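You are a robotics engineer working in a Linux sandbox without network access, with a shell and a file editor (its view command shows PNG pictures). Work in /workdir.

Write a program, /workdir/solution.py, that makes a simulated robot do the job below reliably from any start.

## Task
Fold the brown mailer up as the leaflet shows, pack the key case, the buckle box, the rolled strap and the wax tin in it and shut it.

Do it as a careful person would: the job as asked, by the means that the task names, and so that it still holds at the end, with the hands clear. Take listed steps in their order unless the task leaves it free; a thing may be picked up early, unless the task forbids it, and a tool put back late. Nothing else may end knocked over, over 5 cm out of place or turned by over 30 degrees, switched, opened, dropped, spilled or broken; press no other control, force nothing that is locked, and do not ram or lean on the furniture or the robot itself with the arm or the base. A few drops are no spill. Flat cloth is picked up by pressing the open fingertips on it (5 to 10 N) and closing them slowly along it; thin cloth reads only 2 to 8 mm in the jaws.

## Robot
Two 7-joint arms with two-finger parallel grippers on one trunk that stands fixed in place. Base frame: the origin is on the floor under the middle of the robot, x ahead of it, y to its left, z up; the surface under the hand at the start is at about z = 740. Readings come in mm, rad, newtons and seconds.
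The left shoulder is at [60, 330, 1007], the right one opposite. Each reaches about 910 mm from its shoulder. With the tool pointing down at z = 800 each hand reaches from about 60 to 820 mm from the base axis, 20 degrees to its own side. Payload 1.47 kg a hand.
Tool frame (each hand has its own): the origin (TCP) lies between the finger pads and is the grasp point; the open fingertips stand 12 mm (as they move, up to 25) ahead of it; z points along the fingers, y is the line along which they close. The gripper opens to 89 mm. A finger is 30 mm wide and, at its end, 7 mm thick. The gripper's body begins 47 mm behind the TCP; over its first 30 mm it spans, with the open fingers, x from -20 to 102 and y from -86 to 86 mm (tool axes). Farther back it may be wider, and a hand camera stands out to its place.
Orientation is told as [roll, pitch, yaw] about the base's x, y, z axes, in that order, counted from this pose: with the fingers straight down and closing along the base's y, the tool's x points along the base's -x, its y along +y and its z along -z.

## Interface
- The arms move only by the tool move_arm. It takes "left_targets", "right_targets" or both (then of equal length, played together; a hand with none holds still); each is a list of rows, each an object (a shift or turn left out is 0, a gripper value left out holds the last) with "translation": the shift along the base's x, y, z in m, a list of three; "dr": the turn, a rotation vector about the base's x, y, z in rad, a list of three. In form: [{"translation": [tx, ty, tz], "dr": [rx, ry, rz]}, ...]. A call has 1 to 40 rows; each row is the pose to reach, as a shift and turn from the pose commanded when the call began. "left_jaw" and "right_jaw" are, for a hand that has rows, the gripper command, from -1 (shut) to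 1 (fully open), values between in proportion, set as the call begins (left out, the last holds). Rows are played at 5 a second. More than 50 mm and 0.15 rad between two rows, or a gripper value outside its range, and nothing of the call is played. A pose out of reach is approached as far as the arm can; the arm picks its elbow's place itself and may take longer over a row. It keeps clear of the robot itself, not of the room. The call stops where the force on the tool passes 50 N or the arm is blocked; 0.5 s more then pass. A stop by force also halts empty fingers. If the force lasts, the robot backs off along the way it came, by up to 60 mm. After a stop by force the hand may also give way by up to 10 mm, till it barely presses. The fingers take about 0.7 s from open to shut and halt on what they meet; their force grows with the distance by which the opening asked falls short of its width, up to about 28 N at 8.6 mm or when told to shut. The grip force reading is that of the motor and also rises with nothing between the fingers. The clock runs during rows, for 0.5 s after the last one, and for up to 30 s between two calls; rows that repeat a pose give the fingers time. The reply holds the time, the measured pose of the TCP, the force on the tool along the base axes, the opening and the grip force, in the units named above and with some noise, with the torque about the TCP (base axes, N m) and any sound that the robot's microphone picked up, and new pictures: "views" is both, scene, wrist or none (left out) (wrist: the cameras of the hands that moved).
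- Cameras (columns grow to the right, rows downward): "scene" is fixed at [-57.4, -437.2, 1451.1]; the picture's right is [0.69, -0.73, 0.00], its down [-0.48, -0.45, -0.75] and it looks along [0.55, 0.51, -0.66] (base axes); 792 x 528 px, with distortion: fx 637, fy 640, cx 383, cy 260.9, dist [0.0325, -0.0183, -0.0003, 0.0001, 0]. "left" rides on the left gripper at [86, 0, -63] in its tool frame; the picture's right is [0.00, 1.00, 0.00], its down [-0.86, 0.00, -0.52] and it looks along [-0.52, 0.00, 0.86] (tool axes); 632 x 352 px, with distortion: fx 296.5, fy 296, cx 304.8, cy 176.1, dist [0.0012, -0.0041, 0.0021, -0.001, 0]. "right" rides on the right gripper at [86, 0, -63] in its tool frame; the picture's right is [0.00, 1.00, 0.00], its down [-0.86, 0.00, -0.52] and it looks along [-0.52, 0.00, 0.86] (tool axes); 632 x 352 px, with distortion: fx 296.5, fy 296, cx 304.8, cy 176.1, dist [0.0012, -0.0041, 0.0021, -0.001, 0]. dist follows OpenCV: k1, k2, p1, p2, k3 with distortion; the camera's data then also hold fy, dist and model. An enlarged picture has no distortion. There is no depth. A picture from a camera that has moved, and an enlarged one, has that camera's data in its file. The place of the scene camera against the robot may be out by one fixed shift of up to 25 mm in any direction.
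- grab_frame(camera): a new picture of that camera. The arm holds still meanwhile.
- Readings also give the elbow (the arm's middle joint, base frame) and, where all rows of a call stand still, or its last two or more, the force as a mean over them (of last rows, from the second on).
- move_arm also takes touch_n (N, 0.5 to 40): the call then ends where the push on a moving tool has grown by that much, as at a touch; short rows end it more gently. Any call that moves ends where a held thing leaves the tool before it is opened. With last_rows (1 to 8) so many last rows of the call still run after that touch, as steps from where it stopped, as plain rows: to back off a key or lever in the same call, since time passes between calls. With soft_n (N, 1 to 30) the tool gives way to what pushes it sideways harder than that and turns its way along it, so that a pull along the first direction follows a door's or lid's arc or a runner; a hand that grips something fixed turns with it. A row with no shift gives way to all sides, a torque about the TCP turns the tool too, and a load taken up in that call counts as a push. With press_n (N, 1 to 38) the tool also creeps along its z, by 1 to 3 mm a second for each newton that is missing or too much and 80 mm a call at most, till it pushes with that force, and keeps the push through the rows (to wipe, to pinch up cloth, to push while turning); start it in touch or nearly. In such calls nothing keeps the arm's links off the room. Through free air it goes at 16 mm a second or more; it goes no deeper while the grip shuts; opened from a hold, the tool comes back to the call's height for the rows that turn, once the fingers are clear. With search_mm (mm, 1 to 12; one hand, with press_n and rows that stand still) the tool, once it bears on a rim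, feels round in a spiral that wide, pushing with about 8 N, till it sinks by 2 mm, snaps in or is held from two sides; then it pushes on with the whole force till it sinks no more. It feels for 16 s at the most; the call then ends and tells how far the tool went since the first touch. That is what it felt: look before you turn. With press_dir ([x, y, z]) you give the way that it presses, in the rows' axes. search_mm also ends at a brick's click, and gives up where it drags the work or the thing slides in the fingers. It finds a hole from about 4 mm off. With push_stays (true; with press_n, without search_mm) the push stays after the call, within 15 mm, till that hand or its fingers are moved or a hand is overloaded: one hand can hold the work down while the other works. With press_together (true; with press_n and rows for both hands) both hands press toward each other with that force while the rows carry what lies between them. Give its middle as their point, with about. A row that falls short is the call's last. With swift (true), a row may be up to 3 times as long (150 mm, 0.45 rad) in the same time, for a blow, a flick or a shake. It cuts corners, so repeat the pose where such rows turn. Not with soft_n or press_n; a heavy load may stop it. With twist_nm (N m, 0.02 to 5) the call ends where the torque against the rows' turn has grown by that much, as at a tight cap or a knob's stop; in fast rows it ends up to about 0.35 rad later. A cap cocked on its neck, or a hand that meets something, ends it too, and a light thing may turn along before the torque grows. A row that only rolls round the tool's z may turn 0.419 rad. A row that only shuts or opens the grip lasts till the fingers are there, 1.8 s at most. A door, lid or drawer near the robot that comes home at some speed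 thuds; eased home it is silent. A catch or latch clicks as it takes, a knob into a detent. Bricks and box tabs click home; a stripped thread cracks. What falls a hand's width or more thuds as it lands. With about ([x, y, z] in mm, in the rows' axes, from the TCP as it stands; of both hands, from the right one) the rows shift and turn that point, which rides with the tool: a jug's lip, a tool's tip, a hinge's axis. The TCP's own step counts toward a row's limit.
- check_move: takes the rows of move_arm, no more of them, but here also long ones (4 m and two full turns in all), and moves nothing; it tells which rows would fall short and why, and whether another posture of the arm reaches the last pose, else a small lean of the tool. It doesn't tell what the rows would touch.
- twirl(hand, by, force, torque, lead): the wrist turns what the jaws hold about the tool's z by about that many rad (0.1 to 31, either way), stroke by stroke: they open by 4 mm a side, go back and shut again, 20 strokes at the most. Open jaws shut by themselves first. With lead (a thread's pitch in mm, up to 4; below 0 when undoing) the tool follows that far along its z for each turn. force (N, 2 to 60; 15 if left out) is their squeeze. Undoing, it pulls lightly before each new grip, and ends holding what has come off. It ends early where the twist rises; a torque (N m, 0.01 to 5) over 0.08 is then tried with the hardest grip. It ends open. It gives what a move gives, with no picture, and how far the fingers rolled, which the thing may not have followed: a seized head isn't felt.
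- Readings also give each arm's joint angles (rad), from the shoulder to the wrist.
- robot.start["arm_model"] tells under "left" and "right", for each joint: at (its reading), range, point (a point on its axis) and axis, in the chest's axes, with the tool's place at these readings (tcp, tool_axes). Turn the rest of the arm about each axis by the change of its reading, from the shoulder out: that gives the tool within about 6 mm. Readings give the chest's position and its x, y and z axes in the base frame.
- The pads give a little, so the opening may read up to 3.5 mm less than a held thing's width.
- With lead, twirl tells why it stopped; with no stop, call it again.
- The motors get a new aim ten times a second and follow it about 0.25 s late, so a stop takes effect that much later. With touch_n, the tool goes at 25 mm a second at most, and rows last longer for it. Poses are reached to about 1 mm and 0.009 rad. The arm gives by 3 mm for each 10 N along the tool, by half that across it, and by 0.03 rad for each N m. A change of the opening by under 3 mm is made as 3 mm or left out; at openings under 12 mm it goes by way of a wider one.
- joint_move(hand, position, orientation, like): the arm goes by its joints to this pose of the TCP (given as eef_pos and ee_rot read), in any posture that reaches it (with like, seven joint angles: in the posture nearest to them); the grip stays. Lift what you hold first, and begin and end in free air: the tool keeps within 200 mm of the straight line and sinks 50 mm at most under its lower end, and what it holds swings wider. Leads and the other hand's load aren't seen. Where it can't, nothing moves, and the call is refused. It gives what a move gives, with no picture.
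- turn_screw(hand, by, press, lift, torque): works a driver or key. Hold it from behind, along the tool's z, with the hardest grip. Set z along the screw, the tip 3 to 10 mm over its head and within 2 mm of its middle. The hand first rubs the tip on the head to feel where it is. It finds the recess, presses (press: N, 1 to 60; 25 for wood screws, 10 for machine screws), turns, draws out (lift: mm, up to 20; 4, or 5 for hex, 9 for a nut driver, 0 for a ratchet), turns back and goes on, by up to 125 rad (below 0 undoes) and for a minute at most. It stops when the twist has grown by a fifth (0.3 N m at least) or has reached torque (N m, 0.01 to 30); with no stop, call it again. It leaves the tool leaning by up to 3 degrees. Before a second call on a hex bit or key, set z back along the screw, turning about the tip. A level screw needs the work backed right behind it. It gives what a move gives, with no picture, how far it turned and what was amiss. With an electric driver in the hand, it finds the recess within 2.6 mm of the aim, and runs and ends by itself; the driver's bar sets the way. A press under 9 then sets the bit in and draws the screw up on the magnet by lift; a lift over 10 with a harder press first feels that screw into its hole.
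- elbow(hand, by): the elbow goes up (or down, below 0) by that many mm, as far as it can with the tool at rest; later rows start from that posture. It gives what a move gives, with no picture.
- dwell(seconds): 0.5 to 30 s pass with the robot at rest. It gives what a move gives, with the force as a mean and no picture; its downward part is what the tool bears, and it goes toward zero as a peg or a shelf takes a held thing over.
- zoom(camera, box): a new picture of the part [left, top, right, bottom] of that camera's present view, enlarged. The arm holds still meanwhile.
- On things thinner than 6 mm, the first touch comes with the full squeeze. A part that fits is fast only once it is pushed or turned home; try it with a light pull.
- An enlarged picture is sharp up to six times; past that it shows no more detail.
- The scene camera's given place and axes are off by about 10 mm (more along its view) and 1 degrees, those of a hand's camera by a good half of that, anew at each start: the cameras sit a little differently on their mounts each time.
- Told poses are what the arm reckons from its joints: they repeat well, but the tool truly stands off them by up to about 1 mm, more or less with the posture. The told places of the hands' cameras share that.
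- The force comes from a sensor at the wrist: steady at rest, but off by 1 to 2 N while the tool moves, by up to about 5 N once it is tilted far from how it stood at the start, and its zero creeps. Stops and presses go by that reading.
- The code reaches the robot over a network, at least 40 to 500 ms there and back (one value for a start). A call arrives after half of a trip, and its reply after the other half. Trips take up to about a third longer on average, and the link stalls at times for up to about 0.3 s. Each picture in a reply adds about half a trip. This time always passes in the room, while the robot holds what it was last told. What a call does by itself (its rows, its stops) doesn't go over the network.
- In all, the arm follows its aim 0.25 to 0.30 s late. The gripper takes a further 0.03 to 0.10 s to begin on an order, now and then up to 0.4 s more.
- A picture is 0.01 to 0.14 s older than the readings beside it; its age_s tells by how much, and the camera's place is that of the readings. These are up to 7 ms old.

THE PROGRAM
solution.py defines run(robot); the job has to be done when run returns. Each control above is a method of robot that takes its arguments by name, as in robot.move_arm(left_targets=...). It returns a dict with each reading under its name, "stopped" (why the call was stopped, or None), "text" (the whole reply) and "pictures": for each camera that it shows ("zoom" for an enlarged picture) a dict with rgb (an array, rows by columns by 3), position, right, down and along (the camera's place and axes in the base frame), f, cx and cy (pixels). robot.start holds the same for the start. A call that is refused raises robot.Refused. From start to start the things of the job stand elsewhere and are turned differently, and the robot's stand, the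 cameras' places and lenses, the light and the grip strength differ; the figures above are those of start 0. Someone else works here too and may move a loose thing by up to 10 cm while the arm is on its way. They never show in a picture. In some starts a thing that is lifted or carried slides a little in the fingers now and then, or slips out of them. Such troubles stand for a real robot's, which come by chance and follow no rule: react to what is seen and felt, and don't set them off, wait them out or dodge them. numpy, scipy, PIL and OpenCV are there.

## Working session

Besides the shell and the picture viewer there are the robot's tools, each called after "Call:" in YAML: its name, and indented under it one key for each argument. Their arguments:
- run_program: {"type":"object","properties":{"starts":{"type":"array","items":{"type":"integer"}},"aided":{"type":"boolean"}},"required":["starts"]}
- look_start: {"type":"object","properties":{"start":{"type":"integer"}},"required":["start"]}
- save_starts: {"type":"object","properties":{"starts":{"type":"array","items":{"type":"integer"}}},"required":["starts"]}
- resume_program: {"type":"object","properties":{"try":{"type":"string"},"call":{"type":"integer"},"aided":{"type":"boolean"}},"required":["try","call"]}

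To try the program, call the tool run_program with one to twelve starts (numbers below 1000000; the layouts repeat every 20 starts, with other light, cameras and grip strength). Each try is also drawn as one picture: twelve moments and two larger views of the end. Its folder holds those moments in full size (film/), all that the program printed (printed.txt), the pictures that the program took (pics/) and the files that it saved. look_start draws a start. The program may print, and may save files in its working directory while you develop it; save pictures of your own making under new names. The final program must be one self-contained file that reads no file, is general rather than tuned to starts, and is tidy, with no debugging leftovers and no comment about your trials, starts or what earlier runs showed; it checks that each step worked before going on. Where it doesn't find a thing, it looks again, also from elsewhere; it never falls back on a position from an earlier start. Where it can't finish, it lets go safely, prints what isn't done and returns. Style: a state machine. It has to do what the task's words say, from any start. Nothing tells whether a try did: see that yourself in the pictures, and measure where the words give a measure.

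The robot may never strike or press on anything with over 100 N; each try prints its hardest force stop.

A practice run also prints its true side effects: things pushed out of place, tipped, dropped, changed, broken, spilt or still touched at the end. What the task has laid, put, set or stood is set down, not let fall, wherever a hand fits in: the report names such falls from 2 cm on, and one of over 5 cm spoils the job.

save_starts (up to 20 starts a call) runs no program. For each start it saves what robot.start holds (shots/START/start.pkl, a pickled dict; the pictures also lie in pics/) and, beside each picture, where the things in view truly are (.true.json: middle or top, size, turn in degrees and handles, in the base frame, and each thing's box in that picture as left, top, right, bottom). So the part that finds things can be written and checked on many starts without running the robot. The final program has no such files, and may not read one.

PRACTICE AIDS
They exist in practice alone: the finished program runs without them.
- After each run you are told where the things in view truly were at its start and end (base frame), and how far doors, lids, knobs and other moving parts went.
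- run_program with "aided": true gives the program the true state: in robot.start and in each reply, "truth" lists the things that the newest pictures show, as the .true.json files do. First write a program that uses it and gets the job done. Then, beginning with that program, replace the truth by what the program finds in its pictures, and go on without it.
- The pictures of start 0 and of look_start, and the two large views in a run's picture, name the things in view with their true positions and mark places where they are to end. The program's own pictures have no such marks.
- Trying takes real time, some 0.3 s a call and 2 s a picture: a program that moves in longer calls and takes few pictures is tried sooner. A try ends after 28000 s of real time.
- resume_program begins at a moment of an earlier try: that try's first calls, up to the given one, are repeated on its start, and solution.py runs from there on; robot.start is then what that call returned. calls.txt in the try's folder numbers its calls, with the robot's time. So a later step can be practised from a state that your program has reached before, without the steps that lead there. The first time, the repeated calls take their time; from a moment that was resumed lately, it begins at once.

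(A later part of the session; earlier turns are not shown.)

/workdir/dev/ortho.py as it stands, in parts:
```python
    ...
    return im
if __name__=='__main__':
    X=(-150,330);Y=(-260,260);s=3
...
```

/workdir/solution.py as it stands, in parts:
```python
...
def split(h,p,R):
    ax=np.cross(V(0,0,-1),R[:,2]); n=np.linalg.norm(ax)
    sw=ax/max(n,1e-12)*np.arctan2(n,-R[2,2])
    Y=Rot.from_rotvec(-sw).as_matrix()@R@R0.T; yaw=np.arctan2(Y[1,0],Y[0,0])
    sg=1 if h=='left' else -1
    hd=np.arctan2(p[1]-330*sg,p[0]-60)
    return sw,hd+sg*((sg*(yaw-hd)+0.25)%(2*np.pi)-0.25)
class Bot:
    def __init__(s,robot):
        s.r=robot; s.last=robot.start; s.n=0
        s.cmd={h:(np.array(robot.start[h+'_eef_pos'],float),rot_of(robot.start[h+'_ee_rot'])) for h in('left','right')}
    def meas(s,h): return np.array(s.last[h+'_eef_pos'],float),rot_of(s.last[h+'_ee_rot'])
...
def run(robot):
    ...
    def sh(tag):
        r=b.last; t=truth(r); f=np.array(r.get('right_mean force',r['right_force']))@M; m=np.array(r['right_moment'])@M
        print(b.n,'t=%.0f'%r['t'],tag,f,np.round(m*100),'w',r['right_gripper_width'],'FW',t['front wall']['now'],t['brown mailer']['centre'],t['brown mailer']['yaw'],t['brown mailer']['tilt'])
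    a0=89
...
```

View /workdir/pics/m0.png

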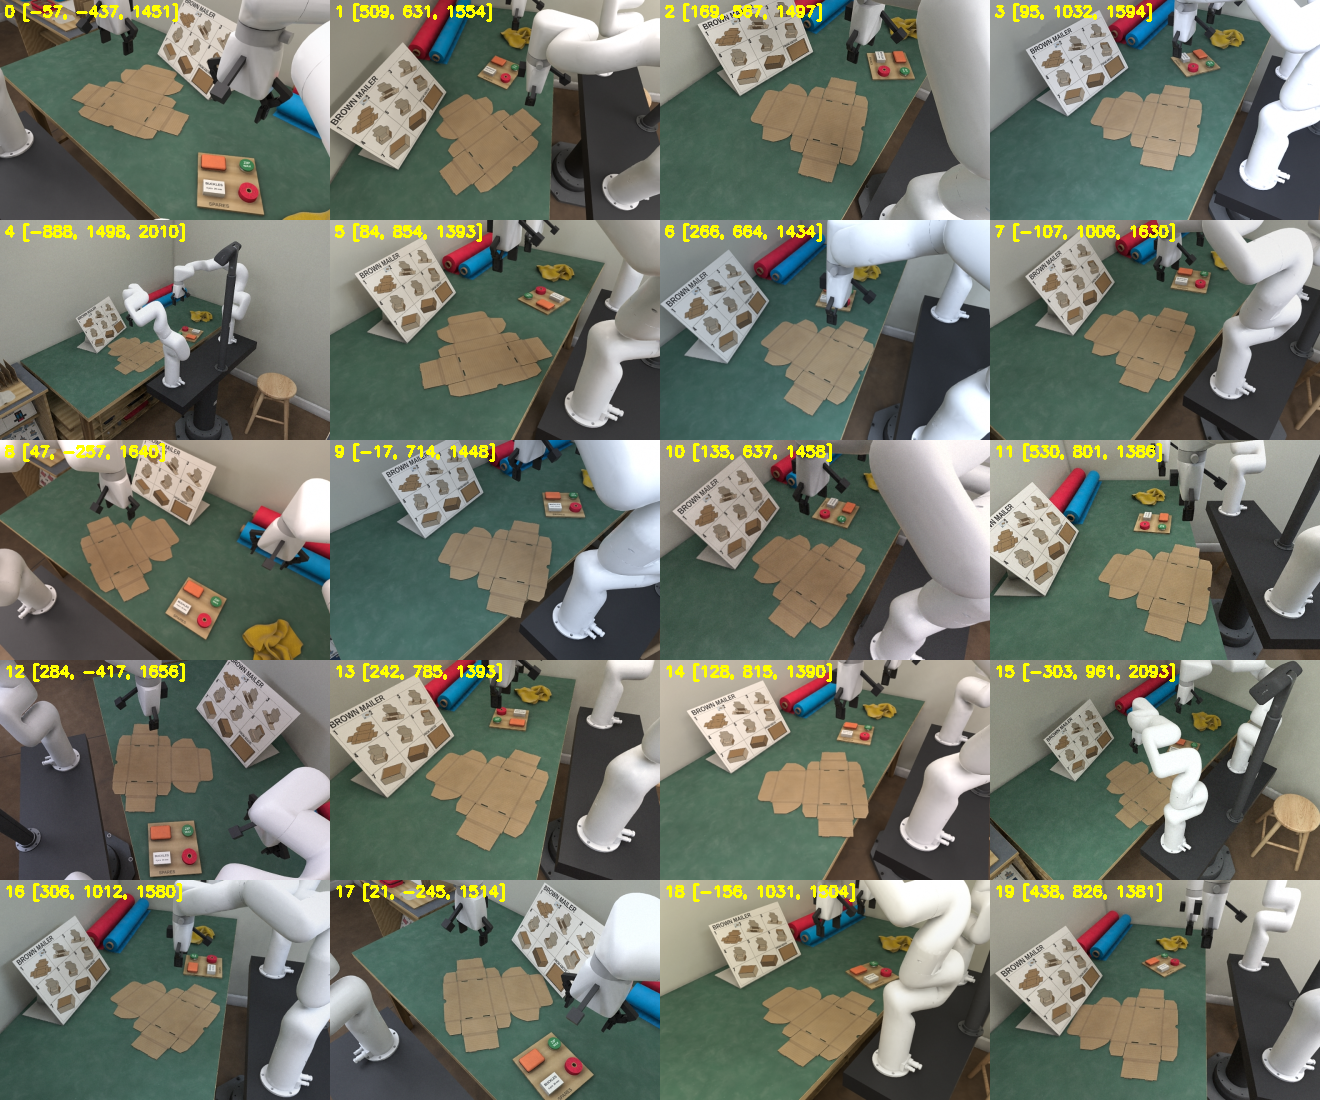

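```bash
cd /workdir; python3 - <<'EOF'
import pickle,numpy as np
st=pickle.load(open('shots/11/start.pkl','rb'))
print(st.keys()); 
for h in('left','right'):
    m=st['arm_model'][h]; print(h,m['range'],m['at']); print(np.round(m['point']),m['tcp'])
EOF
mkdir -p src; cat > src/a_geom.py <<'EOF'
import cv2
import numpy as np
from scipy.spatial.transform import Rotation

# ---------------------------------------------------------------- geometry
# Lengths are in mm and angles in degrees unless a name says otherwise.

X, Y, Z = np.eye(3)
LEFT, RIGHT = 1, -1
HAND = {LEFT: "left", RIGHT: "right"}
TOOL_DOWN = np.diag([-1.0, 1.0, -1.0])


def vec(*values):
    return np.array(values, float)


def unit(v):
    return np.asarray(v, float) / np.linalg.norm(v)


def cos(degrees):
    return np.cos(np.radians(degrees))


def sin(degrees):
    return np.sin(np.radians(degrees))


def turn(axis, degrees):
    return Rotation.from_rotvec(unit(axis) * np.radians(degrees)).as_matrix()


def lean(towards, degrees):
    """The vertical, leaned over towards a level direction."""
    return Z * cos(degrees) + unit(towards) * sin(degrees)


def sweep(first, last, step):
    """Evenly spaced values after `first`, up to and including `last`."""
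    return np.linspace(first, last, max(1, int(np.ceil(abs(last - first) / step))) + 1)[1:]


class Pose:
    """A rigid transform."""

    def __init__(self, p=(0, 0, 0), R=np.eye(3)):
        self.p, self.R = np.array(p, float), R

    def __matmul__(self, other):
        return Pose(self.p + self.R @ other.p, self.R @ other.R)

    def __call__(self, points):
        return np.asarray(points, float) @ self.R.T + self.p

    def __add__(self, shift):
        return Pose(self.p + shift, self.R)

    def inverse(self):
        return Pose(-self.R.T @ self.p, self.R.T)

    @property
    def yaw(self):
        return np.degrees(np.arctan2(self.R[1, 0], self.R[0, 0]))


def level_pose(x, y, z, yaw):
    return Pose((x, y, z), turn(Z, yaw))


def tip_reach(opening):
    """How far the fingertips stand ahead of the TCP."""
    return np.interp(opening, [0, 20, 30, 45, 60, 70, 80, 89], [24.6, 25.4, 25.1, 23.7, 21.2, 18.9, 15.8, 12.2])


def fingers(point, back, camera, opening=0, finger=None):
    """The tool pose with the fingertips at `point`, the wrist towards `back` and the camera towards `camera`.

    `point` is midway between the tips or, where `finger` gives a direction, the inner edge of the tip on that side.
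    """
    z = -unit(back)
    x = unit(camera - (camera @ z) * z)
    y = np.cross(z, x)
    across = 0 if finger is None else np.sign(finger @ y) * opening / 2
    return Pose(point - y * across - z * tip_reach(opening), np.column_stack([x, y, z]))


# ---------------------------------------------------------------- the mailer
# Its frame lies on the table under the middle of its floor, X towards the lid and Y to the left.

CARD = 3.0


def both_sides(half):
    return half + [(x, -y) for x, y in reversed(half)]


def blank_panels():
    """name: (parent, outward direction, distance of the crease from the middle, outline in the flat blank)"""
    panels = {
        "floor": (None, None, 0, both_sides([(-64, 103), (64, 103)])),
        "front": ("floor", -X, 64, both_sides([(-64, 99.7), (-126, 99.7), (-126, 10.5), (-119, 7.8), (-115.5, 1)])),
        "back": ("floor", X, 64, both_sides([(64, 99.7), (127, 99.7)])),
        "lid": ("back", X, 127, both_sides([(127, 92), (252, 92)])),
        "tuck": ("lid", X, 252, both_sides([(252, 87), (286, 87), (294.5, 85.3), (301.5, 80.5), (306.3, 73.5),
                                            (308, 65)])),
    }
    ear = [(66.5, 100), (66.5, 156), (70, 159.5), (108.5, 159.5), (122, 134), (124, 100)]
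    wing = [(128.5, 92), (131, 100), (135.5, 109), (143, 118), (153, 127), (166, 135.5), (182, 145.5),
            (225, 145.5), (244, 92)]
    for side, name in HAND.items():
        def flap(parent, crease, outline, way=1):
            return parent, side * Y, crease, [(x * way, y * side) for x, y in outline]
        panels[name + " front ear"] = flap("front", 100, ear, -1)
        panels[name + " back ear"] = flap("back", 100, ear)
        panels[name + " wing"] = flap("lid", 92, wing)
        panels[name + " outer"] = flap("floor", 103, [(-65, 103), (-65, 166), (65, 166), (65, 103)])
        panels[name + " top"] = flap(name + " outer", 166, [(-61.5, 166), (-61.5, 173), (61.5, 173), (61.5, 166)])
        panels[name + " inner"] = flap(name + " top", 173, [(-61.5, 173), (-58.5, 233.3), (58.5, 233.3), (61.5, 173)])
    return panels


PANELS = blank_panels()


def folded(name, angles):
    """Where a panel's points go, from their place in the flat blank, with the creases at these angles."""
    parent, outward, crease, _ = PANELS[name]
    if parent is None:
        return Pose()
    R = turn(np.cross(outward, Z), angles.get(name, 0.0))
    pivot = outward * crease + Z * CARD / 2
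    return folded(parent, angles) @ Pose(pivot - R @ pivot, R)

EOF
cat > src/b_arms.py <<'EOF'

# ---------------------------------------------------------------- the arms


class Trouble(Exception):
    """A step did not work."""


def swing_and_twist(side, pose):
    """A tool's attitude as its lean from the vertical and its yaw, counted the way that the wrist can turn."""
    axis = np.cross(-Z, pose.R[:, 2])
    size = np.linalg.norm(axis)
    swing = axis / max(size, 1e-12) * np.arctan2(size, -pose.R[2, 2])
    rest = Rotation.from_rotvec(-swing).as_matrix() @ pose.R @ TOOL_DOWN
    wrist = pose.p - 250 * pose.R[:, 2]
    heading = np.arctan2(wrist[1] - 330 * side, wrist[0] - 60)
    twist = side * (np.arctan2(rest[1, 0], rest[0, 0]) - heading)
    return swing, heading + side * ((twist + 0.1) % (2 * np.pi) - 0.1)


class Arms:
    """Moves the hands through poses given in the base frame."""

    ROWS = 40

    def __init__(self, robot):
        self.robot = robot
        self.last = robot.start
        self.aim = {side: self.pose(side) for side in HAND}

    def read(self, side, name):
        return self.last[f"{HAND[side]}_{name}"]

    def pose(self, side):
        return Pose(self.read(side, "eef_pos"), Rotation.from_euler("xyz", self.read(side, "ee_rot")).as_matrix()
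                    @ TOOL_DOWN)

    def force(self, side):
        return np.array(self.last.get(f"{HAND[side]}_mean force", self.read(side, "force")), float)

    def opening(self, side):
        return self.read(side, "gripper_width")

    def settle(self, side):
        """Takes the measured pose for the commanded one; right where the hand bears no load."""
        self.aim[side] = self.pose(side)

    def dwell(self, seconds):
        self.last = self.robot.dwell(seconds=seconds)

    def move(self, ways, jaws=None, step=40.0, hold=0, **options):
        """Plays `ways` (side: a pose, or a list of poses) with rows of at most `step` mm and `hold` rows at rest."""
        ways = {side: way if isinstance(way, list) else [way] for side, way in ways.items()}
        rows = {side: [] for side in ways}
        at = {side: self.aim[side] for side in ways}
        for leg in range(max(map(len, ways.values()))):
            goal = {side: way[min(leg, len(way) - 1)] for side, way in ways.items()}
            ends = {side: swing_and_twist(side, at[side]) + swing_and_twist(side, goal[side]) for side in ways}
            count = 1
            for side, (swing0, twist0, swing1, twist1) in ends.items():
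                angle = np.hypot(np.linalg.norm(swing1 - swing0), twist1 - twist0)
                length = np.linalg.norm(goal[side].p - at[side].p)
                count = max(count, int(np.ceil(max(length / step, angle / 0.135) - 1e-6)))
            for side, (swing0, twist0, swing1, twist1) in ends.items():
                for part in np.arange(1, count + 1) / count:
                    R = (Rotation.from_rotvec(swing0 + (swing1 - swing0) * part)
                         * Rotation.from_rotvec(Z * (twist0 + (twist1 - twist0) * part))).as_matrix() @ TOOL_DOWN
                    rows[side].append(Pose(at[side].p + (goal[side].p - at[side].p) * part, R))
            at = goal
        for side in ways:
            rows[side] += [at[side]] * hold
        for first in range(0, len(rows[side]), self.ROWS):
            self.play({side: way[first:first + self.ROWS] for side, way in rows.items()}, jaws or {}, options)
            if self.last["stopped"]:
                break

    def play(self, rows, jaws, options):
        call = dict(options)
        for side, way in rows.items():
            start = self.aim[side]
            call[HAND[side] + "_targets"] = [
                {"translation": ((pose.p - start.p) / 1000).tolist(),
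                 "dr": Rotation.from_matrix(pose.R @ start.R.T).as_rotvec().tolist()} for pose in way]
            if side in jaws:
                call[HAND[side] + "_jaw"] = float(np.clip(jaws[side] / 44.5 - 1, -1, 1))
        self.last = self.robot.move_arm(**call)
        for side, way in rows.items():
            self.aim[side] = way[-1]
            short = f"{HAND[side]} hand out of reach" in self.last["text"]
            if self.last["stopped"] or (short and np.linalg.norm(self.pose(side).p - way[-1].p) > 2):
                self.settle(side)

EOF
cat > dev/dbg.py <<'EOF'

# ---- development aids
import pickle
from PIL import Image
np.set_printoptions(precision=1, suppress=True, linewidth=200)
TN={'front wall':'front','back wall':'back','lid':'lid'}
def tname(n):
    n=n.replace('brown mailer ','')
    if n in TN: return TN[n]
    if 'tuck' in n: return 'tuck'
    return n.replace(' lid wing',' wing').replace(' outer wall',' outer').replace(' wall top',' top').replace(' inner wall',' inner')
class Spy:
    """wraps the robot, logs every call"""
    def __init__(s,robot):
        s.r=robot; s.start=robot.start; s.Refused=robot.Refused; s.log=[]; s.ang={}; s.box=None; s.things={}; s.n=0; s.tag=''; s.quiet=False
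        s.note(robot.start,'start')
    def note(s,r,what):
        for t in r.get('truth',[]):
            if t['name']=='brown mailer': s.box=t
            elif 'now' in t: s.ang[tname(t['name'])]=t['now']
            else: s.things[t['name']]=t
        if 'left_eef_pos' not in r: return
        e={k:v for k,v in r.items() if k not in('pictures','truth','arm_model')}; e.update(ang=dict(s.ang),box=s.box,things=dict(s.things),n=s.n,tag=s.tag,what=what)
        s.log.append(e); pickle.dump(s.log,open('log.pkl','wb'))
        M=turn(Z,s.box['yaw']+90) if s.box else np.eye(3)
        f=lambda h:' '.join('%.0f'%v for v in np.array(r.get(h+'_mean force',r[h+'_force']))@M)
        prev=s.log[-2]['ang'] if len(s.log)>1 else {}
        ch=' '.join(f"{''.join(w[0] for w in k.split()).upper() if ' ' in k else k}={v:.0f}" for k,v in s.ang.items() if abs(v-prev.get(k,0))>1.5)
        bx=f"({s.box['centre'][0]:.0f},{s.box['centre'][1]:.0f},{s.box['centre'][2]-741.5:.0f}) {s.box['yaw']+90:.0f}/{s.box['tilt']}" if s.box else ''
        ex=[l for l in r['text'].split('\n') if any(k in l for k in('out of reach','sound','heard','click','thud'))]
        if not s.quiet or ex or r.get('stopped'):
            print(f"{s.n} t{r['t']:.0f} {s.tag} L[{f('left')}]w{r['left_gripper_width']:.0f} R[{f('right')}]w{r['right_gripper_width']:.0f} {bx} {ch}",*(['STOP',r['stopped'][:110]] if r.get('stopped') else []),*[e.replace('out of reach, approached as far as the arm can','SHORT')[:150] for e in ex])
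    def frame(s): return level_pose(s.box['centre'][0],s.box['centre'][1],740,s.box['yaw']+90)
    def __getattr__(s,name):
        f=getattr(s.r,name)
        def g(**k):
            r=f(**k); s.n+=1
            if name in('zoom','grab_frame'):
                q=s.quiet; s.quiet=True; s.note(r,name); s.quiet=q
                for c,p in r['pictures'].items():
                    pickle.dump(dict(p,box=s.box,ang=dict(s.ang),things=dict(s.things)),open(f'p{s.n:03d}_{c}.pkl','wb'))
            elif name!='check_move': s.note(r,name)
            return r
        return g
EOF
cat > dev/view.py <<'EOF'
import sys,glob,pickle
exec(open('/workdir/src/a_geom.py').read()); exec(open('/workdir/dev/dbg.py').read())
def boxmesh(lo,hi,T=Pose()):
    c=np.array([[x,y,z] for x in(lo[0],hi[0]) for y in(lo[1],hi[1]) for z in(lo[2],hi[2])],float)
    return [T(c[list(f)]) for f in((0,1,3,2),(4,6,7,5),(0,4,5,1),(2,3,7,6),(0,2,6,4),(1,5,7,3))]
def bar(a,b,hx,hy):
    z=unit(b-a); y=unit(np.cross(z,X)) if abs(z[0])<.9 else Y; x=np.cross(y,z)
    return (vec(-hx,-hy,0),vec(hx,hy,np.linalg.norm(b-a)),Pose(a,np.column_stack([x,y,z])))
def handboxes(w):
    t=tip_reach(w); B={}
    ky=np.interp(w,[0,30,60,89],[46,62,74,80]); kz=np.interp(w,[0,30,60,89],[-52,-57,-65,-78])
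    for s in(1,-1):
        f=lambda a,b:(min(s*a,s*b),max(s*a,s*b))
        y=f(w/2,w/2+7); B['plate%d'%s]=(vec(-15.5,y[0],t-42),vec(15.5,y[1],t),Pose())
        y=f(w/2+7,w/2+13); B['rib%d'%s]=(vec(-8.5,y[0],t-46),vec(8.5,y[1],t-8),Pose())
        B['link%d'%s]=bar(vec(0,s*(w/2+9),t-46),vec(0,s*ky,kz),9,8)
        B['knuck%d'%s]=bar(vec(0,s*ky,kz+5),vec(0,s*35,-88),9,8)
        B['inlink%d'%s]=bar(vec(0,s*(w/2+9),t-46),vec(0,s*20,-72),17,7)
    B['palm']=(vec(-22,-30,-80),vec(22,30,-50),Pose())
    B['body']=(vec(-37,-48,-150),vec(37,48,-80),Pose())
    B['blackbox']=(vec(-60,-25,-140),vec(-30,25,-80),Pose())
    B['camera']=bar(vec(86,0,-63),vec(99,0,-85),21,21)
    B['bracket']=bar(vec(90,0,-85),vec(35,0,-125),10,10)
    B['wrist']=(vec(-42,-42,-300),vec(42,42,-150),Pose())
    return B
def panelpts(name,ang,d=4):
    o=np.array(PANELS[name][3],float); lo=o.min(0); hi=o.max(0)
    G=np.stack(np.meshgrid(np.arange(lo[0],hi[0],d),np.arange(lo[1],hi[1],d)),-1).reshape(-1,2)
    G=G[[cv2.pointPolygonTest(o.astype(np.float32),tuple(map(float,g)),False)>=0 for g in G]]
    E=np.concatenate([np.linspace(a,b,int(np.linalg.norm(b-a)/2)+2) for a,b in zip(o,np.roll(o,-1,0))])
    P=np.concatenate([G,E]); return np.c_[P,np.full(len(P),1.5)]
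_pp={}
def sdf(P,b):
    q=b[2].inverse()(P); d=np.abs(q-(b[0]+b[1])/2)-(b[1]-b[0])/2
    return np.linalg.norm(np.maximum(d,0),axis=1)+np.minimum(d.max(1),0)
def near(T,w,ang,lim=8):
    out=[]; B=handboxes(w); Ti=T.inverse()
    for n in PANELS:
        if n not in _pp: _pp[n]=panelpts(n,ang)
        P=(Ti@folded(n,ang))(_pp[n]); ds={k:sdf(P,b).min()-1.5 for k,b in B.items()}
        for k,d in ds.items():
            if d<lim: out.append((round(d,1),k,n))
    for k,b in B.items():
        z=min(f[:,2].min() for f in boxmesh(b[0],b[1],T@b[2]))
        if z<lim: out.append((round(z,1),k,'table'))
    return sorted(out)
def handgap(T1,w1,T2,w2):
    best=(1e9,)
    for k,b in handboxes(w1).items():
        g=np.stack(np.meshgrid(*[np.linspace(b[0][i],b[1][i],5) for i in range(3)]),-1).reshape(-1,3); P=(T2.inverse()@T1@b[2])(g)
        for k2,b2 in handboxes(w2).items(): best=min(best,(round(sdf(P,b2).min(),1),k,k2))
    return best
def render(ang,hands,views=('front','side','top'),S=420,s=1.0,at=(0,0,80),floor=Pose(),items=()):
    F=[]
    for n,(p,_,_,o) in PANELS.items():
        T=floor@folded(n,ang); o=np.array(o,float); col=(200,160,110) if 'ear' not in n else (225,140,80)
        if 'inner' in n or 'top' in n: col=(215,195,110)
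        for z in(0,3): F.append((T(np.c_[o,np.full(len(o),z)]),col))
        for a,b in zip(o,np.roll(o,-1,0)): F.append((T([[*a,0],[*b,0],[*b,3],[*a,3]]),(120,90,50)))
    for T,w,col in hands:
        for k,b in handboxes(w).items(): F+=[(f,col) for f in boxmesh(b[0],b[1],T@b[2])]
    for T,sz in items: F+=[(f,(220,60,60)) for f in boxmesh(-sz/2,sz/2,T)]
    out=[]
    for v in views:
        r,u={'front':(-Y,Z),'side':(X,Z),'top':(-Y,X),'iso':(unit(vec(.6,-.8,0)),unit(vec(.45,.34,.8))),'iso2':(unit(vec(-.6,-.8,0)),unit(vec(.45,-.34,.8)))}[v]; u=unit(u-(u@r)*r); d=np.cross(u,r)
        im=np.full((S,S,3),245,np.uint8); zb=np.full((S,S),1e9)
        for P,col in F:
            q=P-np.array(at,float); uv=np.c_[S/2+s*q@r,S/2-s*q@u]; dep=q@d
            n=np.cross(P-P.mean(0),np.roll(P,-1,0)-P.mean(0)).sum(0); n/=np.linalg.norm(n)+1e-9
            if abs(n@d)<1e-3: continue
            x0,y0=np.clip(np.floor(uv.min(0)).astype(int),0,S); x1,y1=np.clip(np.ceil(uv.max(0)).astype(int)+1,0,S)
            if x1<=x0 or y1<=y0: continue
            m=np.zeros((y1-y0,x1-x0),np.uint8); pp=np.round((uv-[x0,y0])*8).astype(np.int32); cv2.fillPoly(m,[pp],1,shift=3); cv2.polylines(m,[pp],True,2,shift=3)
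            yy,xx=np.mgrid[y0:y1,x0:x1]; z=dep[0]-((xx-uv[0,0])/s*(n@r)-(yy-uv[0,1])/s*(n@u))/(n@d); z=np.clip(z,dep.min(),dep.max())
            k=(m>0)&(z<zb[y0:y1,x0:x1]); zb[y0:y1,x0:x1][k]=z[k]; sh=.65+.35*abs(n@unit(vec(.3,.5,.8)))
            im[y0:y1,x0:x1][k]=np.array(col)*sh; im[y0:y1,x0:x1][k&(m==2)]=np.array(col)*.45
        if v in('front','side'): y=int(S/2+s*at[2]); cv2.line(im,(0,y),(S,y),(0,120,0),1)
        cv2.putText(im,v,(4,S-6),0,.4,(0,0,0),1); out.append(im)
    return np.hstack(out)
def state(e):
    b=e['box']; F=level_pose(b['centre'][0],b['centre'][1],740,b['yaw']+90); H=[]
    for h,col in(('left',(110,140,230)),('right',(120,200,130))):
        T=F.inverse()@Pose(e[h+'_eef_pos'],Rotation.from_euler('xyz',e[h+'_ee_rot']).as_matrix()@TOOL_DOWN); H.append((T,e[h+'_gripper_width'],col))
    return F,H
if __name__=='__main__':
    a=sys.argv[1:]; kw={}
    while a and '=' in a[0]: k,v=a.pop(0).split('='); kw[k]=eval(v) if k!='views' else v.split(',')
    run=sorted(glob.glob('/workdir/runs/%s*'%(kw.pop('run',''))))[-1]; log={e['n']:e for e in pickle.load(open(run+'/log.pkl','rb'))}
    ims=[]
    for n in map(int,a):
        e=log[n]; F,H=state(e)
        print(n,e['tag'],{k:v for k,v in e['ang'].items() if abs(v)>1})
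        for h,(T,w,c) in zip('LR',H): print('  ',h,'tip',T(vec(0,0,tip_reach(w))),[(float(d),k,p) for d,k,p in near(T,w,e['ang'],4)][:7])
        print('   gap',handgap(*H[0][:2],*H[1][:2]))
        it=[(F.inverse()@level_pose(*t['centre'],t['yaw']),np.array(t['size'])) for k,t in e['things'].items() if 'size' in t and 'centre' in t and len(t['size'])==3]
        im=render(e['ang'],H,items=it,**kw); cv2.putText(im,f"{n} {e['tag']}",(4,14),0,.5,(200,0,0),1); ims.append(im)
    per=max(1,1400//ims[0].shape[1])
    while len(ims)%per: ims.append(ims[0]*0)
    Image.fromarray(np.vstack([np.hstack(ims[i:i+per]) for i in range(0,len(ims),per)])).save('/workdir/pics/v.png')
EOF
cat > dev/t5.py <<'EOF'
def run(robot):
    robot=Spy(robot); A=Arms(robot); F=robot.frame()
    def tag(t): robot.tag=t
    up=Z*1.0
    # drag
    G=level_pose(425,232,740,8)
    feet={LEFT:fingers(vec(30,90,CARD),Z,Y),RIGHT:fingers(vec(0,-150,CARD),Z,-X)}
    feet[LEFT]=fingers(vec(30,90,CARD),Z,-Y*0.0+X)
    tag('drag')
    A.move({s:F@p+Z*150 for s,p in feet.items()},jaws={LEFT:0,RIGHT:0})
    A.move({s:[F@p+Z*12] for s,p in feet.items()})
    A.move({s:[F@p-Z*0 if False else F@p+Z*-3] for s,p in feet.items()},step=5,hold=1)
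    mid=[level_pose(*(F.p+(G.p-F.p)*f),F.yaw+(G.yaw-F.yaw)*f) for f in sweep(0,1,0.1)]
    A.move({s:[m@p+Z*-3 for m in mid] for s,p in feet.items()},step=15,hold=1)
    A.move({s:G@p+Z*60 for s,p in feet.items()},step=20)
    F=robot.frame()
    for s in HAND: A.settle(s)
    # front wall
    tag('FW')
    hold=fingers(vec(15,10,CARD),lean(vec(1,0.8,0),33),vec(1,0.8,0))
    W=30; y=-30
    def pad(x,z,tilt=0,back=4): return F@fingers(vec(x,y,z),turn(X,tilt)@lean(-X,back),-Y,W,-X)
    A.move({LEFT:F@hold+Z*60,RIGHT:pad(-134,60)},jaws={RIGHT:W})
    A.move({LEFT:F@hold+Z*14,RIGHT:pad(-134,12)})
    A.move({LEFT:F@hold+Z*14},hold=8,press_n=24,press_dir=[0,0,-1])
    A.move({RIGHT:pad(-134,-3)},step=6)
    A.move({RIGHT:pad(-134,-3)},hold=8,press_n=12,press_dir=F.R[:,0].tolist())
    A.aim[RIGHT]=pad(-126,-3)
    def edge(a,drop=0): return pad(-64-62*cos(a),62*sin(a)-drop)
    A.move({RIGHT:[edge(a) for a in sweep(0,36,2)]},step=2.5,press_n=12,press_dir=F.R[:,0].tolist())
    A.move({RIGHT:[edge(a,np.interp(a,[50,85],[0,14])) for a in sweep(36,85,4)]},hold=2)
    A.settle(RIGHT)
    def face(a): return pad(-64-48*cos(a)-1.5*sin(a),1.5+48*sin(a)-1.5*cos(a),np.interp(a,[90,140],[0,25]))
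    for a0,a1 in((90,120),(120,140),(140,155)):
        A.move({RIGHT:[face(a) for a in sweep(a0,a1,5)]},hold=2)
    A.dwell(6)
    A.move({RIGHT:[face(a) for a in sweep(155,75,8)]+[face(75)+Z*40]},hold=2)
EOF
cat > dev/mk.sh <<'EOF'
#!/bin/bash
cd /workdir; cat src/a_geom.py src/b_arms.py dev/dbg.py "$@" > solution.py
EOF
dev/mk.sh dev/t5.py
```

```text
dict_keys(['stopped', 'text', 't', 'left_eef_pos', 'left_ee_rot', 'left_force', 'left_moment', 'left_gripper_width', 'left_finger_force', 'left_joint angles', 'left_elbow', 'right_eef_pos', 'right_ee_rot', 'right_force', 'right_moment', 'right_gripper_width', 'right_finger_force', 'right_joint angles', 'right_elbow', 'chest position', 'chest axes', 'pictures', 'arm_model'])
left [[-3.05433, 3.05433], [-2.02458, 2.05949], [-3.05433, 3.05433], [-0.05236, 3.15905], [-3.05433, 3.05433], [-1.65806, 3.10669], [-3.05433, 3.05433]] [1.21143, -0.46234, -0.70284, 2.14588, -0.29758, 1.36781, -2.51589]
[[ 60. 330.   0.]
 [ 60. 330.   0.]
 [ 14. 452. 262.]
 [ 58. 431. 280.]
 [356. 244. 284.]
 [356. 244. 284.]
 [418. 200. 187.]] [417.6, 199.6, 37.0]
right [[-3.05433, 3.05433], [-2.02458, 2.05949], [-3.05433, 3.05433], [-0.05236, 3.15905], [-3.05433, 3.05433], [-1.65806, 3.10669], [-3.05433, 3.05433]] [1.68285, -0.77789, -1.15838, 2.07991, -0.70337, 1.46817, -2.39215]
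[[  60. -330.    0.]
 [  60. -330.    0.]
 [  83. -534.  209.]
 [ 129. -514.  224.]
 [ 417. -315.  248.]
 [ 417. -315.  248.]
 [ 473. -263.  151.]] [473.2, -263.0, 0.8]
```

Call:
run_program:
  starts: [11]
  aided: true

```text
start 11: the program ran to its end; ended at 37 s after 17 calls; force stops 0; side effects: none; picture: runs/022_start11/film.png
truly, at the start (base frame, mm): brown mailer middle [425.0, 232.0, 741.0], turned -107.0 degrees; key case middle [456.0, -230.0, 758.0], turned 82.0 degrees; brown mailer inside top [428.0, 231.0, 743.0], turned -107.0 degrees; buckle box middle [547.0, -245.0, 759.0], turned 82.0 degrees; rolled strap middle [560.0, -149.0, 759.0], turned 82.0 degrees; wax tin middle [470.0, -130.0, 758.0], turned 82.0 degrees; spares board middle [513.0, -195.0, 744.0], turned 82.0 degrees; brown mailer back wall middle [516.0, 203.0, 741.0], turned to -0.0 degrees (shut 90.0, open 0.0); brown mailer right outer wall middle [384.0, 103.0, 741.0], turned to 0.0 degrees (shut 90.0, open 0.0); brown mailer front wall middle [334.0, 261.0, 741.0], turned to 0.0 degrees (shut 90.0, open 0.0); brown mailer right back ear middle [476.0, 81.0, 741.0], turned to 0.0 degrees (shut 90.0, open 0.0); brown mailer right front ear middle [296.0, 138.0, 741.0], turned to -0.0 degrees (shut 90.0, open 0.0); brown mailer right wall top middle [374.0, 70.0, 741.0], turned to 0.0 degrees (shut 90.0, open 0.0); brown mailer left outer wall middle [465.0, 361.0, 741.0], turned to 0.0 degrees (shut 90.0, open 0.0); brown mailer right inner wall middle [363.0, 37.0, 741.0], turned to 0.0 degrees (shut 90.0, open 0.0); brown mailer left back ear middle [553.0, 326.0, 741.0], turned to 0.0 degrees (shut 90.0, open 0.0)
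truly, at the end (base frame, mm): brown mailer middle [427.0, 234.0, 741.0], turned -96.0 degrees; key case middle [456.0, -230.0, 758.0], turned 82.0 degrees; brown mailer inside top [431.0, 233.0, 743.0], turned -96.0 degrees; buckle box middle [547.0, -245.0, 759.0], turned 82.0 degrees; rolled strap middle [560.0, -149.0, 759.0], turned 82.0 degrees; wax tin middle [470.0, -130.0, 758.0], turned 82.0 degrees; brown mailer left outer wall middle [441.0, 368.0, 742.0], turned to 0.0 degrees (shut 90.0, open 0.0); brown mailer left back ear middle [534.0, 352.0, 742.0], turned to 0.0 degrees (shut 90.0, open 0.0); brown mailer left wall top middle [444.0, 403.0, 742.0], turned to -0.0 degrees (shut 90.0, open 0.0); brown mailer right outer wall middle [414.0, 99.0, 742.0], turned to 0.0 degrees (shut 90.0, open 0.0); brown mailer front wall middle [332.0, 243.0, 742.0], turned to 0.0 degrees (shut 90.0, open 0.0); brown mailer back wall middle [522.0, 224.0, 742.0], turned to 0.0 degrees (shut 90.0, open 0.0); brown mailer left front ear middle [346.0, 371.0, 742.0], turned to 0.0 degrees (shut 90.0, open 0.0); brown mailer right front ear middle [321.0, 115.0, 742.0], turned to 0.0 degrees (shut 90.0, open 0.0); brown mailer right wall top middle [410.0, 65.0, 742.0], turned to 0.4 degrees (shut 90.0, open 0.0); brown mailer left inner wall middle [448.0, 437.0, 742.0], turned to -0.0 degrees (shut 90.0, open 0.0)
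truly, parts that move: brown mailer back wall turns from 90 (shut) to 0 (open) degrees: -0 at the start, -0 to -0 on the way, 0 at the end; brown mailer right outer wall turns from 90 (shut) to 0 (open) degrees: 0 at the start, 0 to 0 on the way, 0 at the end; brown mailer front wall turns from 90 (shut) to 0 (open) degrees: 0 at the start, 0 to 0 on the way, 0 at the end; brown mailer right back ear turns from 90 (shut) to 0 (open) degrees: 0 at the start, 0 to 0 on the way, 0 at the end; brown mailer right front ear turns from 90 (shut) to 0 (open) degrees: -0 at the start, -0 to -0 on the way, 0 at the end; brown mailer right wall top turns from 90 (shut) to 0 (open) degrees: 0 at the start, 0 to 0.4 on the way, 0.4 at the end; brown mailer left outer wall turns from 90 (shut) to 0 (open) degrees: 0 at the start, 0 to 0 on the way, 0 at the end; brown mailer right inner wall turns from 90 (shut) to 0 (open) degrees: 0 at the start, 0 to 0 on the way, -0 at the end
0 t0  L[0 0 0]w89 R[0 0 0]w89 (425,232,-0) -17/0 
1 t5 drag L[-0 -0 0]w0 R[-0 0 0]w0 (425,232,-0) -17/0 
2 t7 drag L[-0 -1 0]w0 R[-0 -0 0]w0 (425,232,-0) -17/0 
3 t8 drag L[-3 -2 7]w0 R[1 -1 4]w0 (425,232,-0) -17/0 
4 t11 drag L[2 0 7]w0 R[-3 -2 7]w0 (427,234,-0) -6/0 
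5 t12 drag L[-0 -0 0]w0 R[-0 -0 -0]w0 (427,234,0) -6/0 
6 t16 FW L[-0 -0 -0]w0 R[-0 -0 0]w30 (427,234,0) -6/0  right hand SHORT: row 12 (row 12: joint 1 at its end (1 is at the shoulder); short by 7.0 mm and 0.122 rad)
7 t16 FW L[-0 -0 0]w0 R[-0 -0 0]w30 (427,234,0) -6/0  right hand SHORT: row 1 (row 1: joint 1 at its end (1 is at the shoulder); short by 5.0 mm and 0.087 rad)
8 t19 FW L[0 -0 -0]w0 R[-0 -0 0]w30 (427,234,-0) -6/0 
9 t20 FW L[-0 -0 -0]w0 R[-0 -0 -0]w30 (427,234,-0) -6/0  right hand SHORT: row 1 (row 1: joint 1 at its end (1 is at the shoulder); short by 5.0 mm and 0.087 rad)
10 t20 FW L[-0 -0 -0]w0 R[-0 -0 0]w30 (427,234,-0) -6/0  right hand SHORT: row 1 (row 1: joint 1 at its end (1 is at the shoulder); short by 4.0 mm and 0.087 rad)
11 t22 FW L[-0 -0 0]w0 R[-0 -0 0]w30 (427,234,-0) -6/0  right hand SHORT: row 4 (row 4: joint 1 at its end (1 is at the shoulder); short by 1.0 mm and 0.0 rad)
12 t23 FW L[-0 -1 0]w0 R[-0 -0 0]w30 (427,234,-0) -6/0  right hand SHORT: row 1 (row 1: joint 1 at its end (1 is at the shoulder); short by 5.0 mm and 0.07 rad)
13 t24 FW L[-0 -1 0]w0 R[-0 -0 -0]w30 (427,234,-0) -6/0  right hand SHORT: row 1 (row 1: joint 1 at its end (1 is at the shoulder); short by 3.0 mm and 0.07 rad)
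14 t27 FW L[-0 -1 0]w0 R[0 -0 0]w30 (427,234,-0) -6/0  right hand SHORT: row 13 (row 13: joint 1 at its end (1 is at the shoulder); short by 4.0 mm and 0.07 rad)
15 t30 FW L[-0 -0 -0]w0 R[0 -1 -0]w30 (427,234,-0) -6/0  right hand SHORT: row 11 (row 11: joint 1, 2, 7 at its end (1 is at the shoulder); short by 2.0 mm and 0.07 rad)
16 t36 FW L[-0 -0 -0]w0 R[-0 -0 0]w30 (427,234,-0) -6/0 
17 t37 FW L[-0 -0 -0]w0 R[-0 -0 0]w30 (427,234,-0) -6/0  right hand SHORT: row 1 (row 1: joint 1, 2, 7 at its end (1 is at the shoulder); short by 3.0 mm and 0.087 rad)
```

```bash
cd /workdir; cat > dev/jl.py <<'EOF'
import sys,glob,pickle,numpy as np
np.set_printoptions(precision=2, suppress=True, linewidth=200)
run=sorted(glob.glob('/workdir/runs/*'))[-1]; log=pickle.load(open(run+'/log.pkl','rb'))
sel=set(map(int,sys.argv[1:]))
for e in log:
    if not sel or e['n'] in sel: print(e['n'],*[f"{h[0]} {np.array(e[h+'_joint angles'])} {np.round(e[h+'_elbow']).astype(int)}" for h in('left','right')])
EOF
python3 dev/jl.py 0 1 2 3 4 5 6 7; python3 - <<'EOF'
import pickle
log=pickle.load(open('/workdir/runs/022_start11/log.pkl','rb'))
for n in (3,4): print(log[n]['text'][:700])
print(log[6]['text'])
EOF
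```

```text
0 l [ 1.21 -0.46 -0.7   2.15 -0.3   1.37 -2.52] [  58  431 1287] r [ 1.68 -0.78 -1.16  2.08 -0.7   1.47 -2.39] [ 129 -514 1230]
1 l [ 0.64 -0.12 -0.58  2.3  -0.08  0.94 -0.18] [  84  348 1303] r [ 3.03 -0.55 -1.93  1.86 -0.56  1.15 -1.54] [ 233 -300 1247]
2 l [ 0.66  0.23 -0.59  2.42  0.26  0.54 -0.44] [ 165  285 1282] r [ 3.06 -0.93 -1.98  1.93 -1.02  1.04 -1.29] [ 310 -302 1165]
3 l [ 0.64  0.27 -0.56  2.42  0.3   0.51 -0.47] [ 174  280 1277] r [ 3.06 -0.98 -1.97  1.92 -1.08  1.05 -1.26] [ 318 -303 1153]
4 l [ 0.73  0.17 -0.68  2.56  0.27  0.45 -0.05] [ 150  294 1288] r [ 3.05 -1.08 -1.96  1.76 -1.12  1.14 -1.82] [ 332 -308 1126]
5 l [ 0.76 -0.07 -0.75  2.55 -0.07  0.64  0.2 ] [  99  343 1302] r [ 3.   -1.01 -1.86  1.74 -1.03  1.23 -1.85] [ 320 -316 1151]
6 l [ 0.76  0.1  -0.74  2.38  0.22  0.87  0.14] [ 133  309 1295] r [ 3.06 -1.3  -1.61  1.72 -1.33  1.48 -0.18] [ 347 -302 1082]
7 l [ 0.76  0.1  -0.73  2.38  0.23  0.86  0.14] [ 134  308 1294] r [ 3.06 -1.32 -1.61  1.72 -1.35  1.49 -0.13] [ 347 -301 1079]
t: 8.2
left_eef_pos: [480.0, 308.5, 767.3]
left_ee_rot: [0.003, 0.0, 2.843]
left_force: [-3.5, -1.3, 7.3]
left_moment: [0.01, 0.0, 0.0]
left_gripper_width: 0.0
left_finger_force: 19.0
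left_joint angles: [0.642, 0.271, -0.564, 2.423, 0.304, 0.51, -0.471]
left_elbow: [173.9, 280.1, 1277.0]
right_eef_pos: [381.4, 88.8, 767.4]
right_ee_rot: [0.0, -0.002, -0.295]
right_force: [0.4, -0.8, 4.2]
right_moment: [-0.01, -0.02, 0.01]
right_gripper_width: 0.0
right_finger_force: 19.2
right_joint angles: [3.06, -0.981, -1.974, 1.923, -1.079, 1.051, -1.264]
right_elbow: [318.1, -303.0, 1153.0]
left joints allow a turn about the tool's z of: [2.793, -4.014]
right joints allow a turn about the tool's z of: [
t: 11.1
left_eef_pos: [444.1, 325.0, 767.4]
left_ee_rot: [0.007, 0.005, -3.002]
left_force: [2.0, -0.1, 6.8]
left_moment: [0.06, -0.05, -0.03]
left_gripper_width: 0.0
left_finger_force: 18.9
left_joint angles: [0.728, 0.175, -0.681, 2.564, 0.267, 0.45, -0.047]
left_elbow: [150.2, 294.0, 1287.9]
right_eef_pos: [444.9, 83.6, 767.4]
right_ee_rot: [0.0, 0.002, 0.141]
right_force: [-3.0, -1.7, 7.3]
right_moment: [-0.04, 0.02, -0.01]
right_gripper_width: 0.0
right_finger_force: 19.2
right_joint angles: [3.046, -1.084, -1.962, 1.756, -1.117, 1.14, -1.822]
right_elbow: [332.0, -308.1, 1126.2]
left joints allow a turn about the tool's z of: [3.142, -3.665]
right joints allow a turn about the tool's z
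t: 15.5
left_eef_pos: [446.3, 300.8, 826.1]
left_ee_rot: [0.052, -0.183, -2.868]
left_force: [-0.2, -0.4, -0.2]
left_moment: [0.05, -0.03, -0.01]
left_gripper_width: 0.0
left_finger_force: 18.0
left_joint angles: [0.761, 0.098, -0.737, 2.375, 0.223, 0.869, 0.141]
left_elbow: [133.0, 308.9, 1295.0]
right_eef_pos: [405.6, 121.8, 827.5]
right_ee_rot: [0.021, 0.002, -1.343]
right_force: [-0.1, -0.1, 0.1]
right_moment: [0.01, -0.01, 0.0]
right_gripper_width: 30.1
right_finger_force: 0.2
right_joint angles: [3.056, -1.304, -1.614, 1.723, -1.333, 1.484, -0.178]
right_elbow: [347.2, -301.8, 1082.1]
right hand out of reach, approached as far as the arm can: row 12 (row 12: joint 1 at its end (1 is at the shoulder); short by 7.0 mm and 0.122 rad)
left joints allow a turn about the tool's z of: [3.142, -3.491]
right joints allow a turn about the tool's z of: [3.142, -2.793]
chest position: [-0.1, -0.1, 1007.0]
chest axes: [[1.0, 0.0, 0.0], [0.0, 1.0, 0.0], [0.0, 0.0, 1.0]]
```

```bash
cd /workdir; python3 - <<'EOF'
s=open('src/b_arms.py').read()
s=s.replace('''class Arms:
''','''class ArmModel:
    """One arm's kinematics, used to ask for a posture with the elbow upright."""

    def __init__(self, start, side):
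        model = start["arm_model"][HAND[side]]
        chest = Pose(start["chest position"], np.array(start["chest axes"], float).T)
        self.at, self.range = np.array(model["at"]), np.array(model["range"])
        self.points, self.axes = chest(model["point"]), np.array(model["axis"]) @ chest.R.T
        self.axes /= np.linalg.norm(self.axes, axis=1)[:, None]
        self.tool = chest @ Pose(model["tcp"], Rotation.from_matrix(np.array(model["tool_axes"]).T).as_matrix())

    def forward(self, joints):
        """The tool's pose and its Jacobian (lengths in units of 300 mm)."""
        moved, points, axes = Pose(), [], []
        turns = Rotation.from_rotvec(self.axes * (joints - self.at)[:, None]).as_matrix()
        for point, axis, R in zip(self.points, self.axes, turns):
            points.append(moved(point))
            axes.append(moved.R @ axis)
            moved = moved @ Pose(point - R @ point, R)
        tool = moved @ self.tool
        return tool, np.hstack([np.cross(axes, tool.p - np.array(points)) / 300, axes]).T

    def solve(self, goal, joints):
        for count in range(60):
            tool, J = self.forward(joints)
            error = np.append((goal.p - tool.p) / 300, Rotation.from_matrix(goal.R @ tool.R.T).as_rotvec())
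            inverse = J.T @ np.linalg.inv(J @ J.T + 1e-4 * np.eye(6))
            change = inverse @ error
            if count < 50:
                change -= (np.eye(7) - inverse @ J) @ (joints * vec(0, 0, 0.7, 0, 0.2, 0, 0))
            joints = np.clip(joints + change * min(1, 0.4 / (np.abs(change).max() + 1e-9)),
                             self.range[:, 0] + 0.05, self.range[:, 1] - 0.05)
        return joints, 300 * np.linalg.norm(error)

    def upright(self, goal):
        found = [self.solve(goal, vec(0.6, 0.1, 0, 1.6, 0, 1.3, roll)) for roll in (-2, 0, 2)]
        return min(found, key=lambda f: f[1] + abs(f[0][2]) + abs(f[0][4]))[0]


class Arms:
''')
s=s.replace('''        self.aim = {side: self.pose(side) for side in HAND}
''','''        self.aim = {side: self.pose(side) for side in HAND}
        self.model = {side: ArmModel(robot.start, side) for side in HAND}
''')
s=s.replace('''    def move(self, ways''','''    def swing_to(self, side, pose):
        """Goes to a pose in free air by the joints, ending with the elbow upright."""
        self.last = self.robot.joint_move(
            hand=HAND[side], position=pose.p.tolist(), like=self.model[side].upright(pose).tolist(),
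            orientation=Rotation.from_matrix(pose.R @ TOOL_DOWN).as_euler("xyz").tolist())
        self.settle(side)

    def move(self, ways''')
open('src/b_arms.py','w').write(s)
s=open('dev/t5.py').read()
a=s.index('    feet={'); b=s.index("    F=robot.frame()\n    for s in HAND")
s=s[:a]+'''    tag('drag')
    way=1 if F.yaw>G.yaw else -1
    def foot(s,gap,z): return fingers(vec(s*way*(65+15.5+gap),s*(159.5+7+gap),z),Z,X)
    for s in HAND: A.swing_to(s,F@foot(s,8,200))
    A.move({s:F@foot(s,8,15) for s in HAND},jaws={LEFT:0,RIGHT:0})
    A.move({s:[F@foot(s,8,-1.5),F@foot(s,0.5,-1.5)] for s in HAND},step=5,hold=1)
    mid=[level_pose(*(F.p+(G.p-F.p)*f),F.yaw+(G.yaw-F.yaw)*f) for f in sweep(0,1,0.1)]
    A.move({s:[m@foot(s,0.5,-1.5) for m in mid] for s in HAND},step=15,hold=1)
    A.move({s:[G@foot(s,6,2),G@foot(s,6,60)] for s in HAND},step=20)
'''+s[b:]
open('dev/t5.py','w').write(s)
s=open('dev/dbg.py').read()
s=s.replace("        if not s.quiet or ex","        if any('out of reach' in e for e in ex): s.short=getattr(s,'short',0)+1\n        if not s.quiet or ex")
s=s.replace("            r=f(**k); s.n+=1","            if getattr(s,'short',0)>=2: raise SystemExit('short twice')\n            r=f(**k); s.n+=1")
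open('dev/dbg.py','w').write(s)
EOF
dev/mk.sh dev/t5.py
```

```text
(no output)
```

Call:
run_program:
  starts: [11]
  aided: true

```text
start 11: the program crashed; ended at 0 s after 0 calls; force stops 0; side effects: none; picture: runs/023_start11/film.png
truly, at the start (base frame, mm): brown mailer middle [425.0, 232.0, 741.0], turned -107.0 degrees; key case middle [456.0, -230.0, 758.0], turned 82.0 degrees; brown mailer inside top [428.0, 231.0, 743.0], turned -107.0 degrees; buckle box middle [547.0, -245.0, 759.0], turned 82.0 degrees; rolled strap middle [560.0, -149.0, 759.0], turned 82.0 degrees; wax tin middle [470.0, -130.0, 758.0], turned 82.0 degrees; spares board middle [513.0, -195.0, 744.0], turned 82.0 degrees; brown mailer back wall middle [516.0, 203.0, 741.0], turned to -0.0 degrees (shut 90.0, open 0.0); brown mailer right outer wall middle [384.0, 103.0, 741.0], turned to 0.0 degrees (shut 90.0, open 0.0); brown mailer front wall middle [334.0, 261.0, 741.0], turned to 0.0 degrees (shut 90.0, open 0.0); brown mailer right back ear middle [476.0, 81.0, 741.0], turned to 0.0 degrees (shut 90.0, open 0.0); brown mailer right front ear middle [296.0, 138.0, 741.0], turned to -0.0 degrees (shut 90.0, open 0.0); brown mailer right wall top middle [374.0, 70.0, 741.0], turned to 0.0 degrees (shut 90.0, open 0.0); brown mailer left outer wall middle [465.0, 361.0, 741.0], turned to 0.0 degrees (shut 90.0, open 0.0); brown mailer right inner wall middle [363.0, 37.0, 741.0], turned to 0.0 degrees (shut 90.0, open 0.0); brown mailer left back ear middle [553.0, 326.0, 741.0], turned to 0.0 degrees (shut 90.0, open 0.0)
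truly, at the end (base frame, mm): brown mailer middle [425.0, 232.0, 741.0], turned -107.0 degrees; key case middle [456.0, -230.0, 758.0], turned 82.0 degrees; brown mailer inside top [428.0, 231.0, 743.0], turned -107.0 degrees; buckle box middle [547.0, -245.0, 759.0], turned 82.0 degrees; rolled strap middle [560.0, -149.0, 759.0], turned 82.0 degrees; wax tin middle [470.0, -130.0, 758.0], turned 82.0 degrees; spares board middle [513.0, -195.0, 744.0], turned 82.0 degrees; brown mailer back wall middle [516.0, 203.0, 741.0], turned to -0.0 degrees (shut 90.0, open 0.0); brown mailer right outer wall middle [384.0, 103.0, 741.0], turned to 0.0 degrees (shut 90.0, open 0.0); brown mailer front wall middle [334.0, 261.0, 741.0], turned to 0.0 degrees (shut 90.0, open 0.0); brown mailer right back ear middle [476.0, 81.0, 741.0], turned to 0.0 degrees (shut 90.0, open 0.0); brown mailer right front ear middle [296.0, 138.0, 741.0], turned to -0.0 degrees (shut 90.0, open 0.0); brown mailer right wall top middle [374.0, 70.0, 741.0], turned to 0.0 degrees (shut 90.0, open 0.0); brown mailer left outer wall middle [465.0, 361.0, 741.0], turned to 0.0 degrees (shut 90.0, open 0.0); brown mailer right inner wall middle [363.0, 37.0, 741.0], turned to 0.0 degrees (shut 90.0, open 0.0); brown mailer left back ear middle [553.0, 326.0, 741.0], turned to 0.0 degrees (shut 90.0, open 0.0)
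truly, parts that move: brown mailer back wall turns from 90 (shut) to 0 (open) degrees: -0 at the start, -0 to -0 on the way, -0 at the end; brown mailer right outer wall turns from 90 (shut) to 0 (open) degrees: 0 at the start, 0 to 0 on the way, 0 at the end; brown mailer front wall turns from 90 (shut) to 0 (open) degrees: 0 at the start, 0 to 0 on the way, 0 at the end; brown mailer right back ear turns from 90 (shut) to 0 (open) degrees: 0 at the start, 0 to 0 on the way, 0 at the end; brown mailer right front ear turns from 90 (shut) to 0 (open) degrees: -0 at the start, -0 to -0 on the way, -0 at the end; brown mailer right wall top turns from 90 (shut) to 0 (open) degrees: 0 at the start, 0 to 0 on the way, 0 at the end; brown mailer left outer wall turns from 90 (shut) to 0 (open) degrees: 0 at the start, 0 to 0 on the way, 0 at the end; brown mailer right inner wall turns from 90 (shut) to 0 (open) degrees: 0 at the start, 0 to 0 on the way, 0 at the end
0 t0  L[0 0 0]w89 R[0 0 0]w89 (425,232,-0) -17/0 
Traceback (most recent call last):
  File "solution.py", line 329, in run
    for s in HAND: A.swing_to(s,F@foot(s,8,200))
                   ~~~~~~~~~~^^^^^^^^^^^^^^^^^^^
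  File "solution.py", line 227, in swing_to
    self.last = self.robot.joint_move(
                ~~~~~~~~~~~~~~~~~~~~~^
  File "solution.py", line 311, in g
    if getattr(s,'short',0)>=2: raise SystemExit('short twice')
       ^^^^^^^^^^^^^^^^^^^^^^^
TypeError: '>=' not supported between instances of 'function' and 'int'
```

```bash
cd /workdir; python3 dev/jl.py 1 2 4 6 8 12 16
```

```text
(no output)
```

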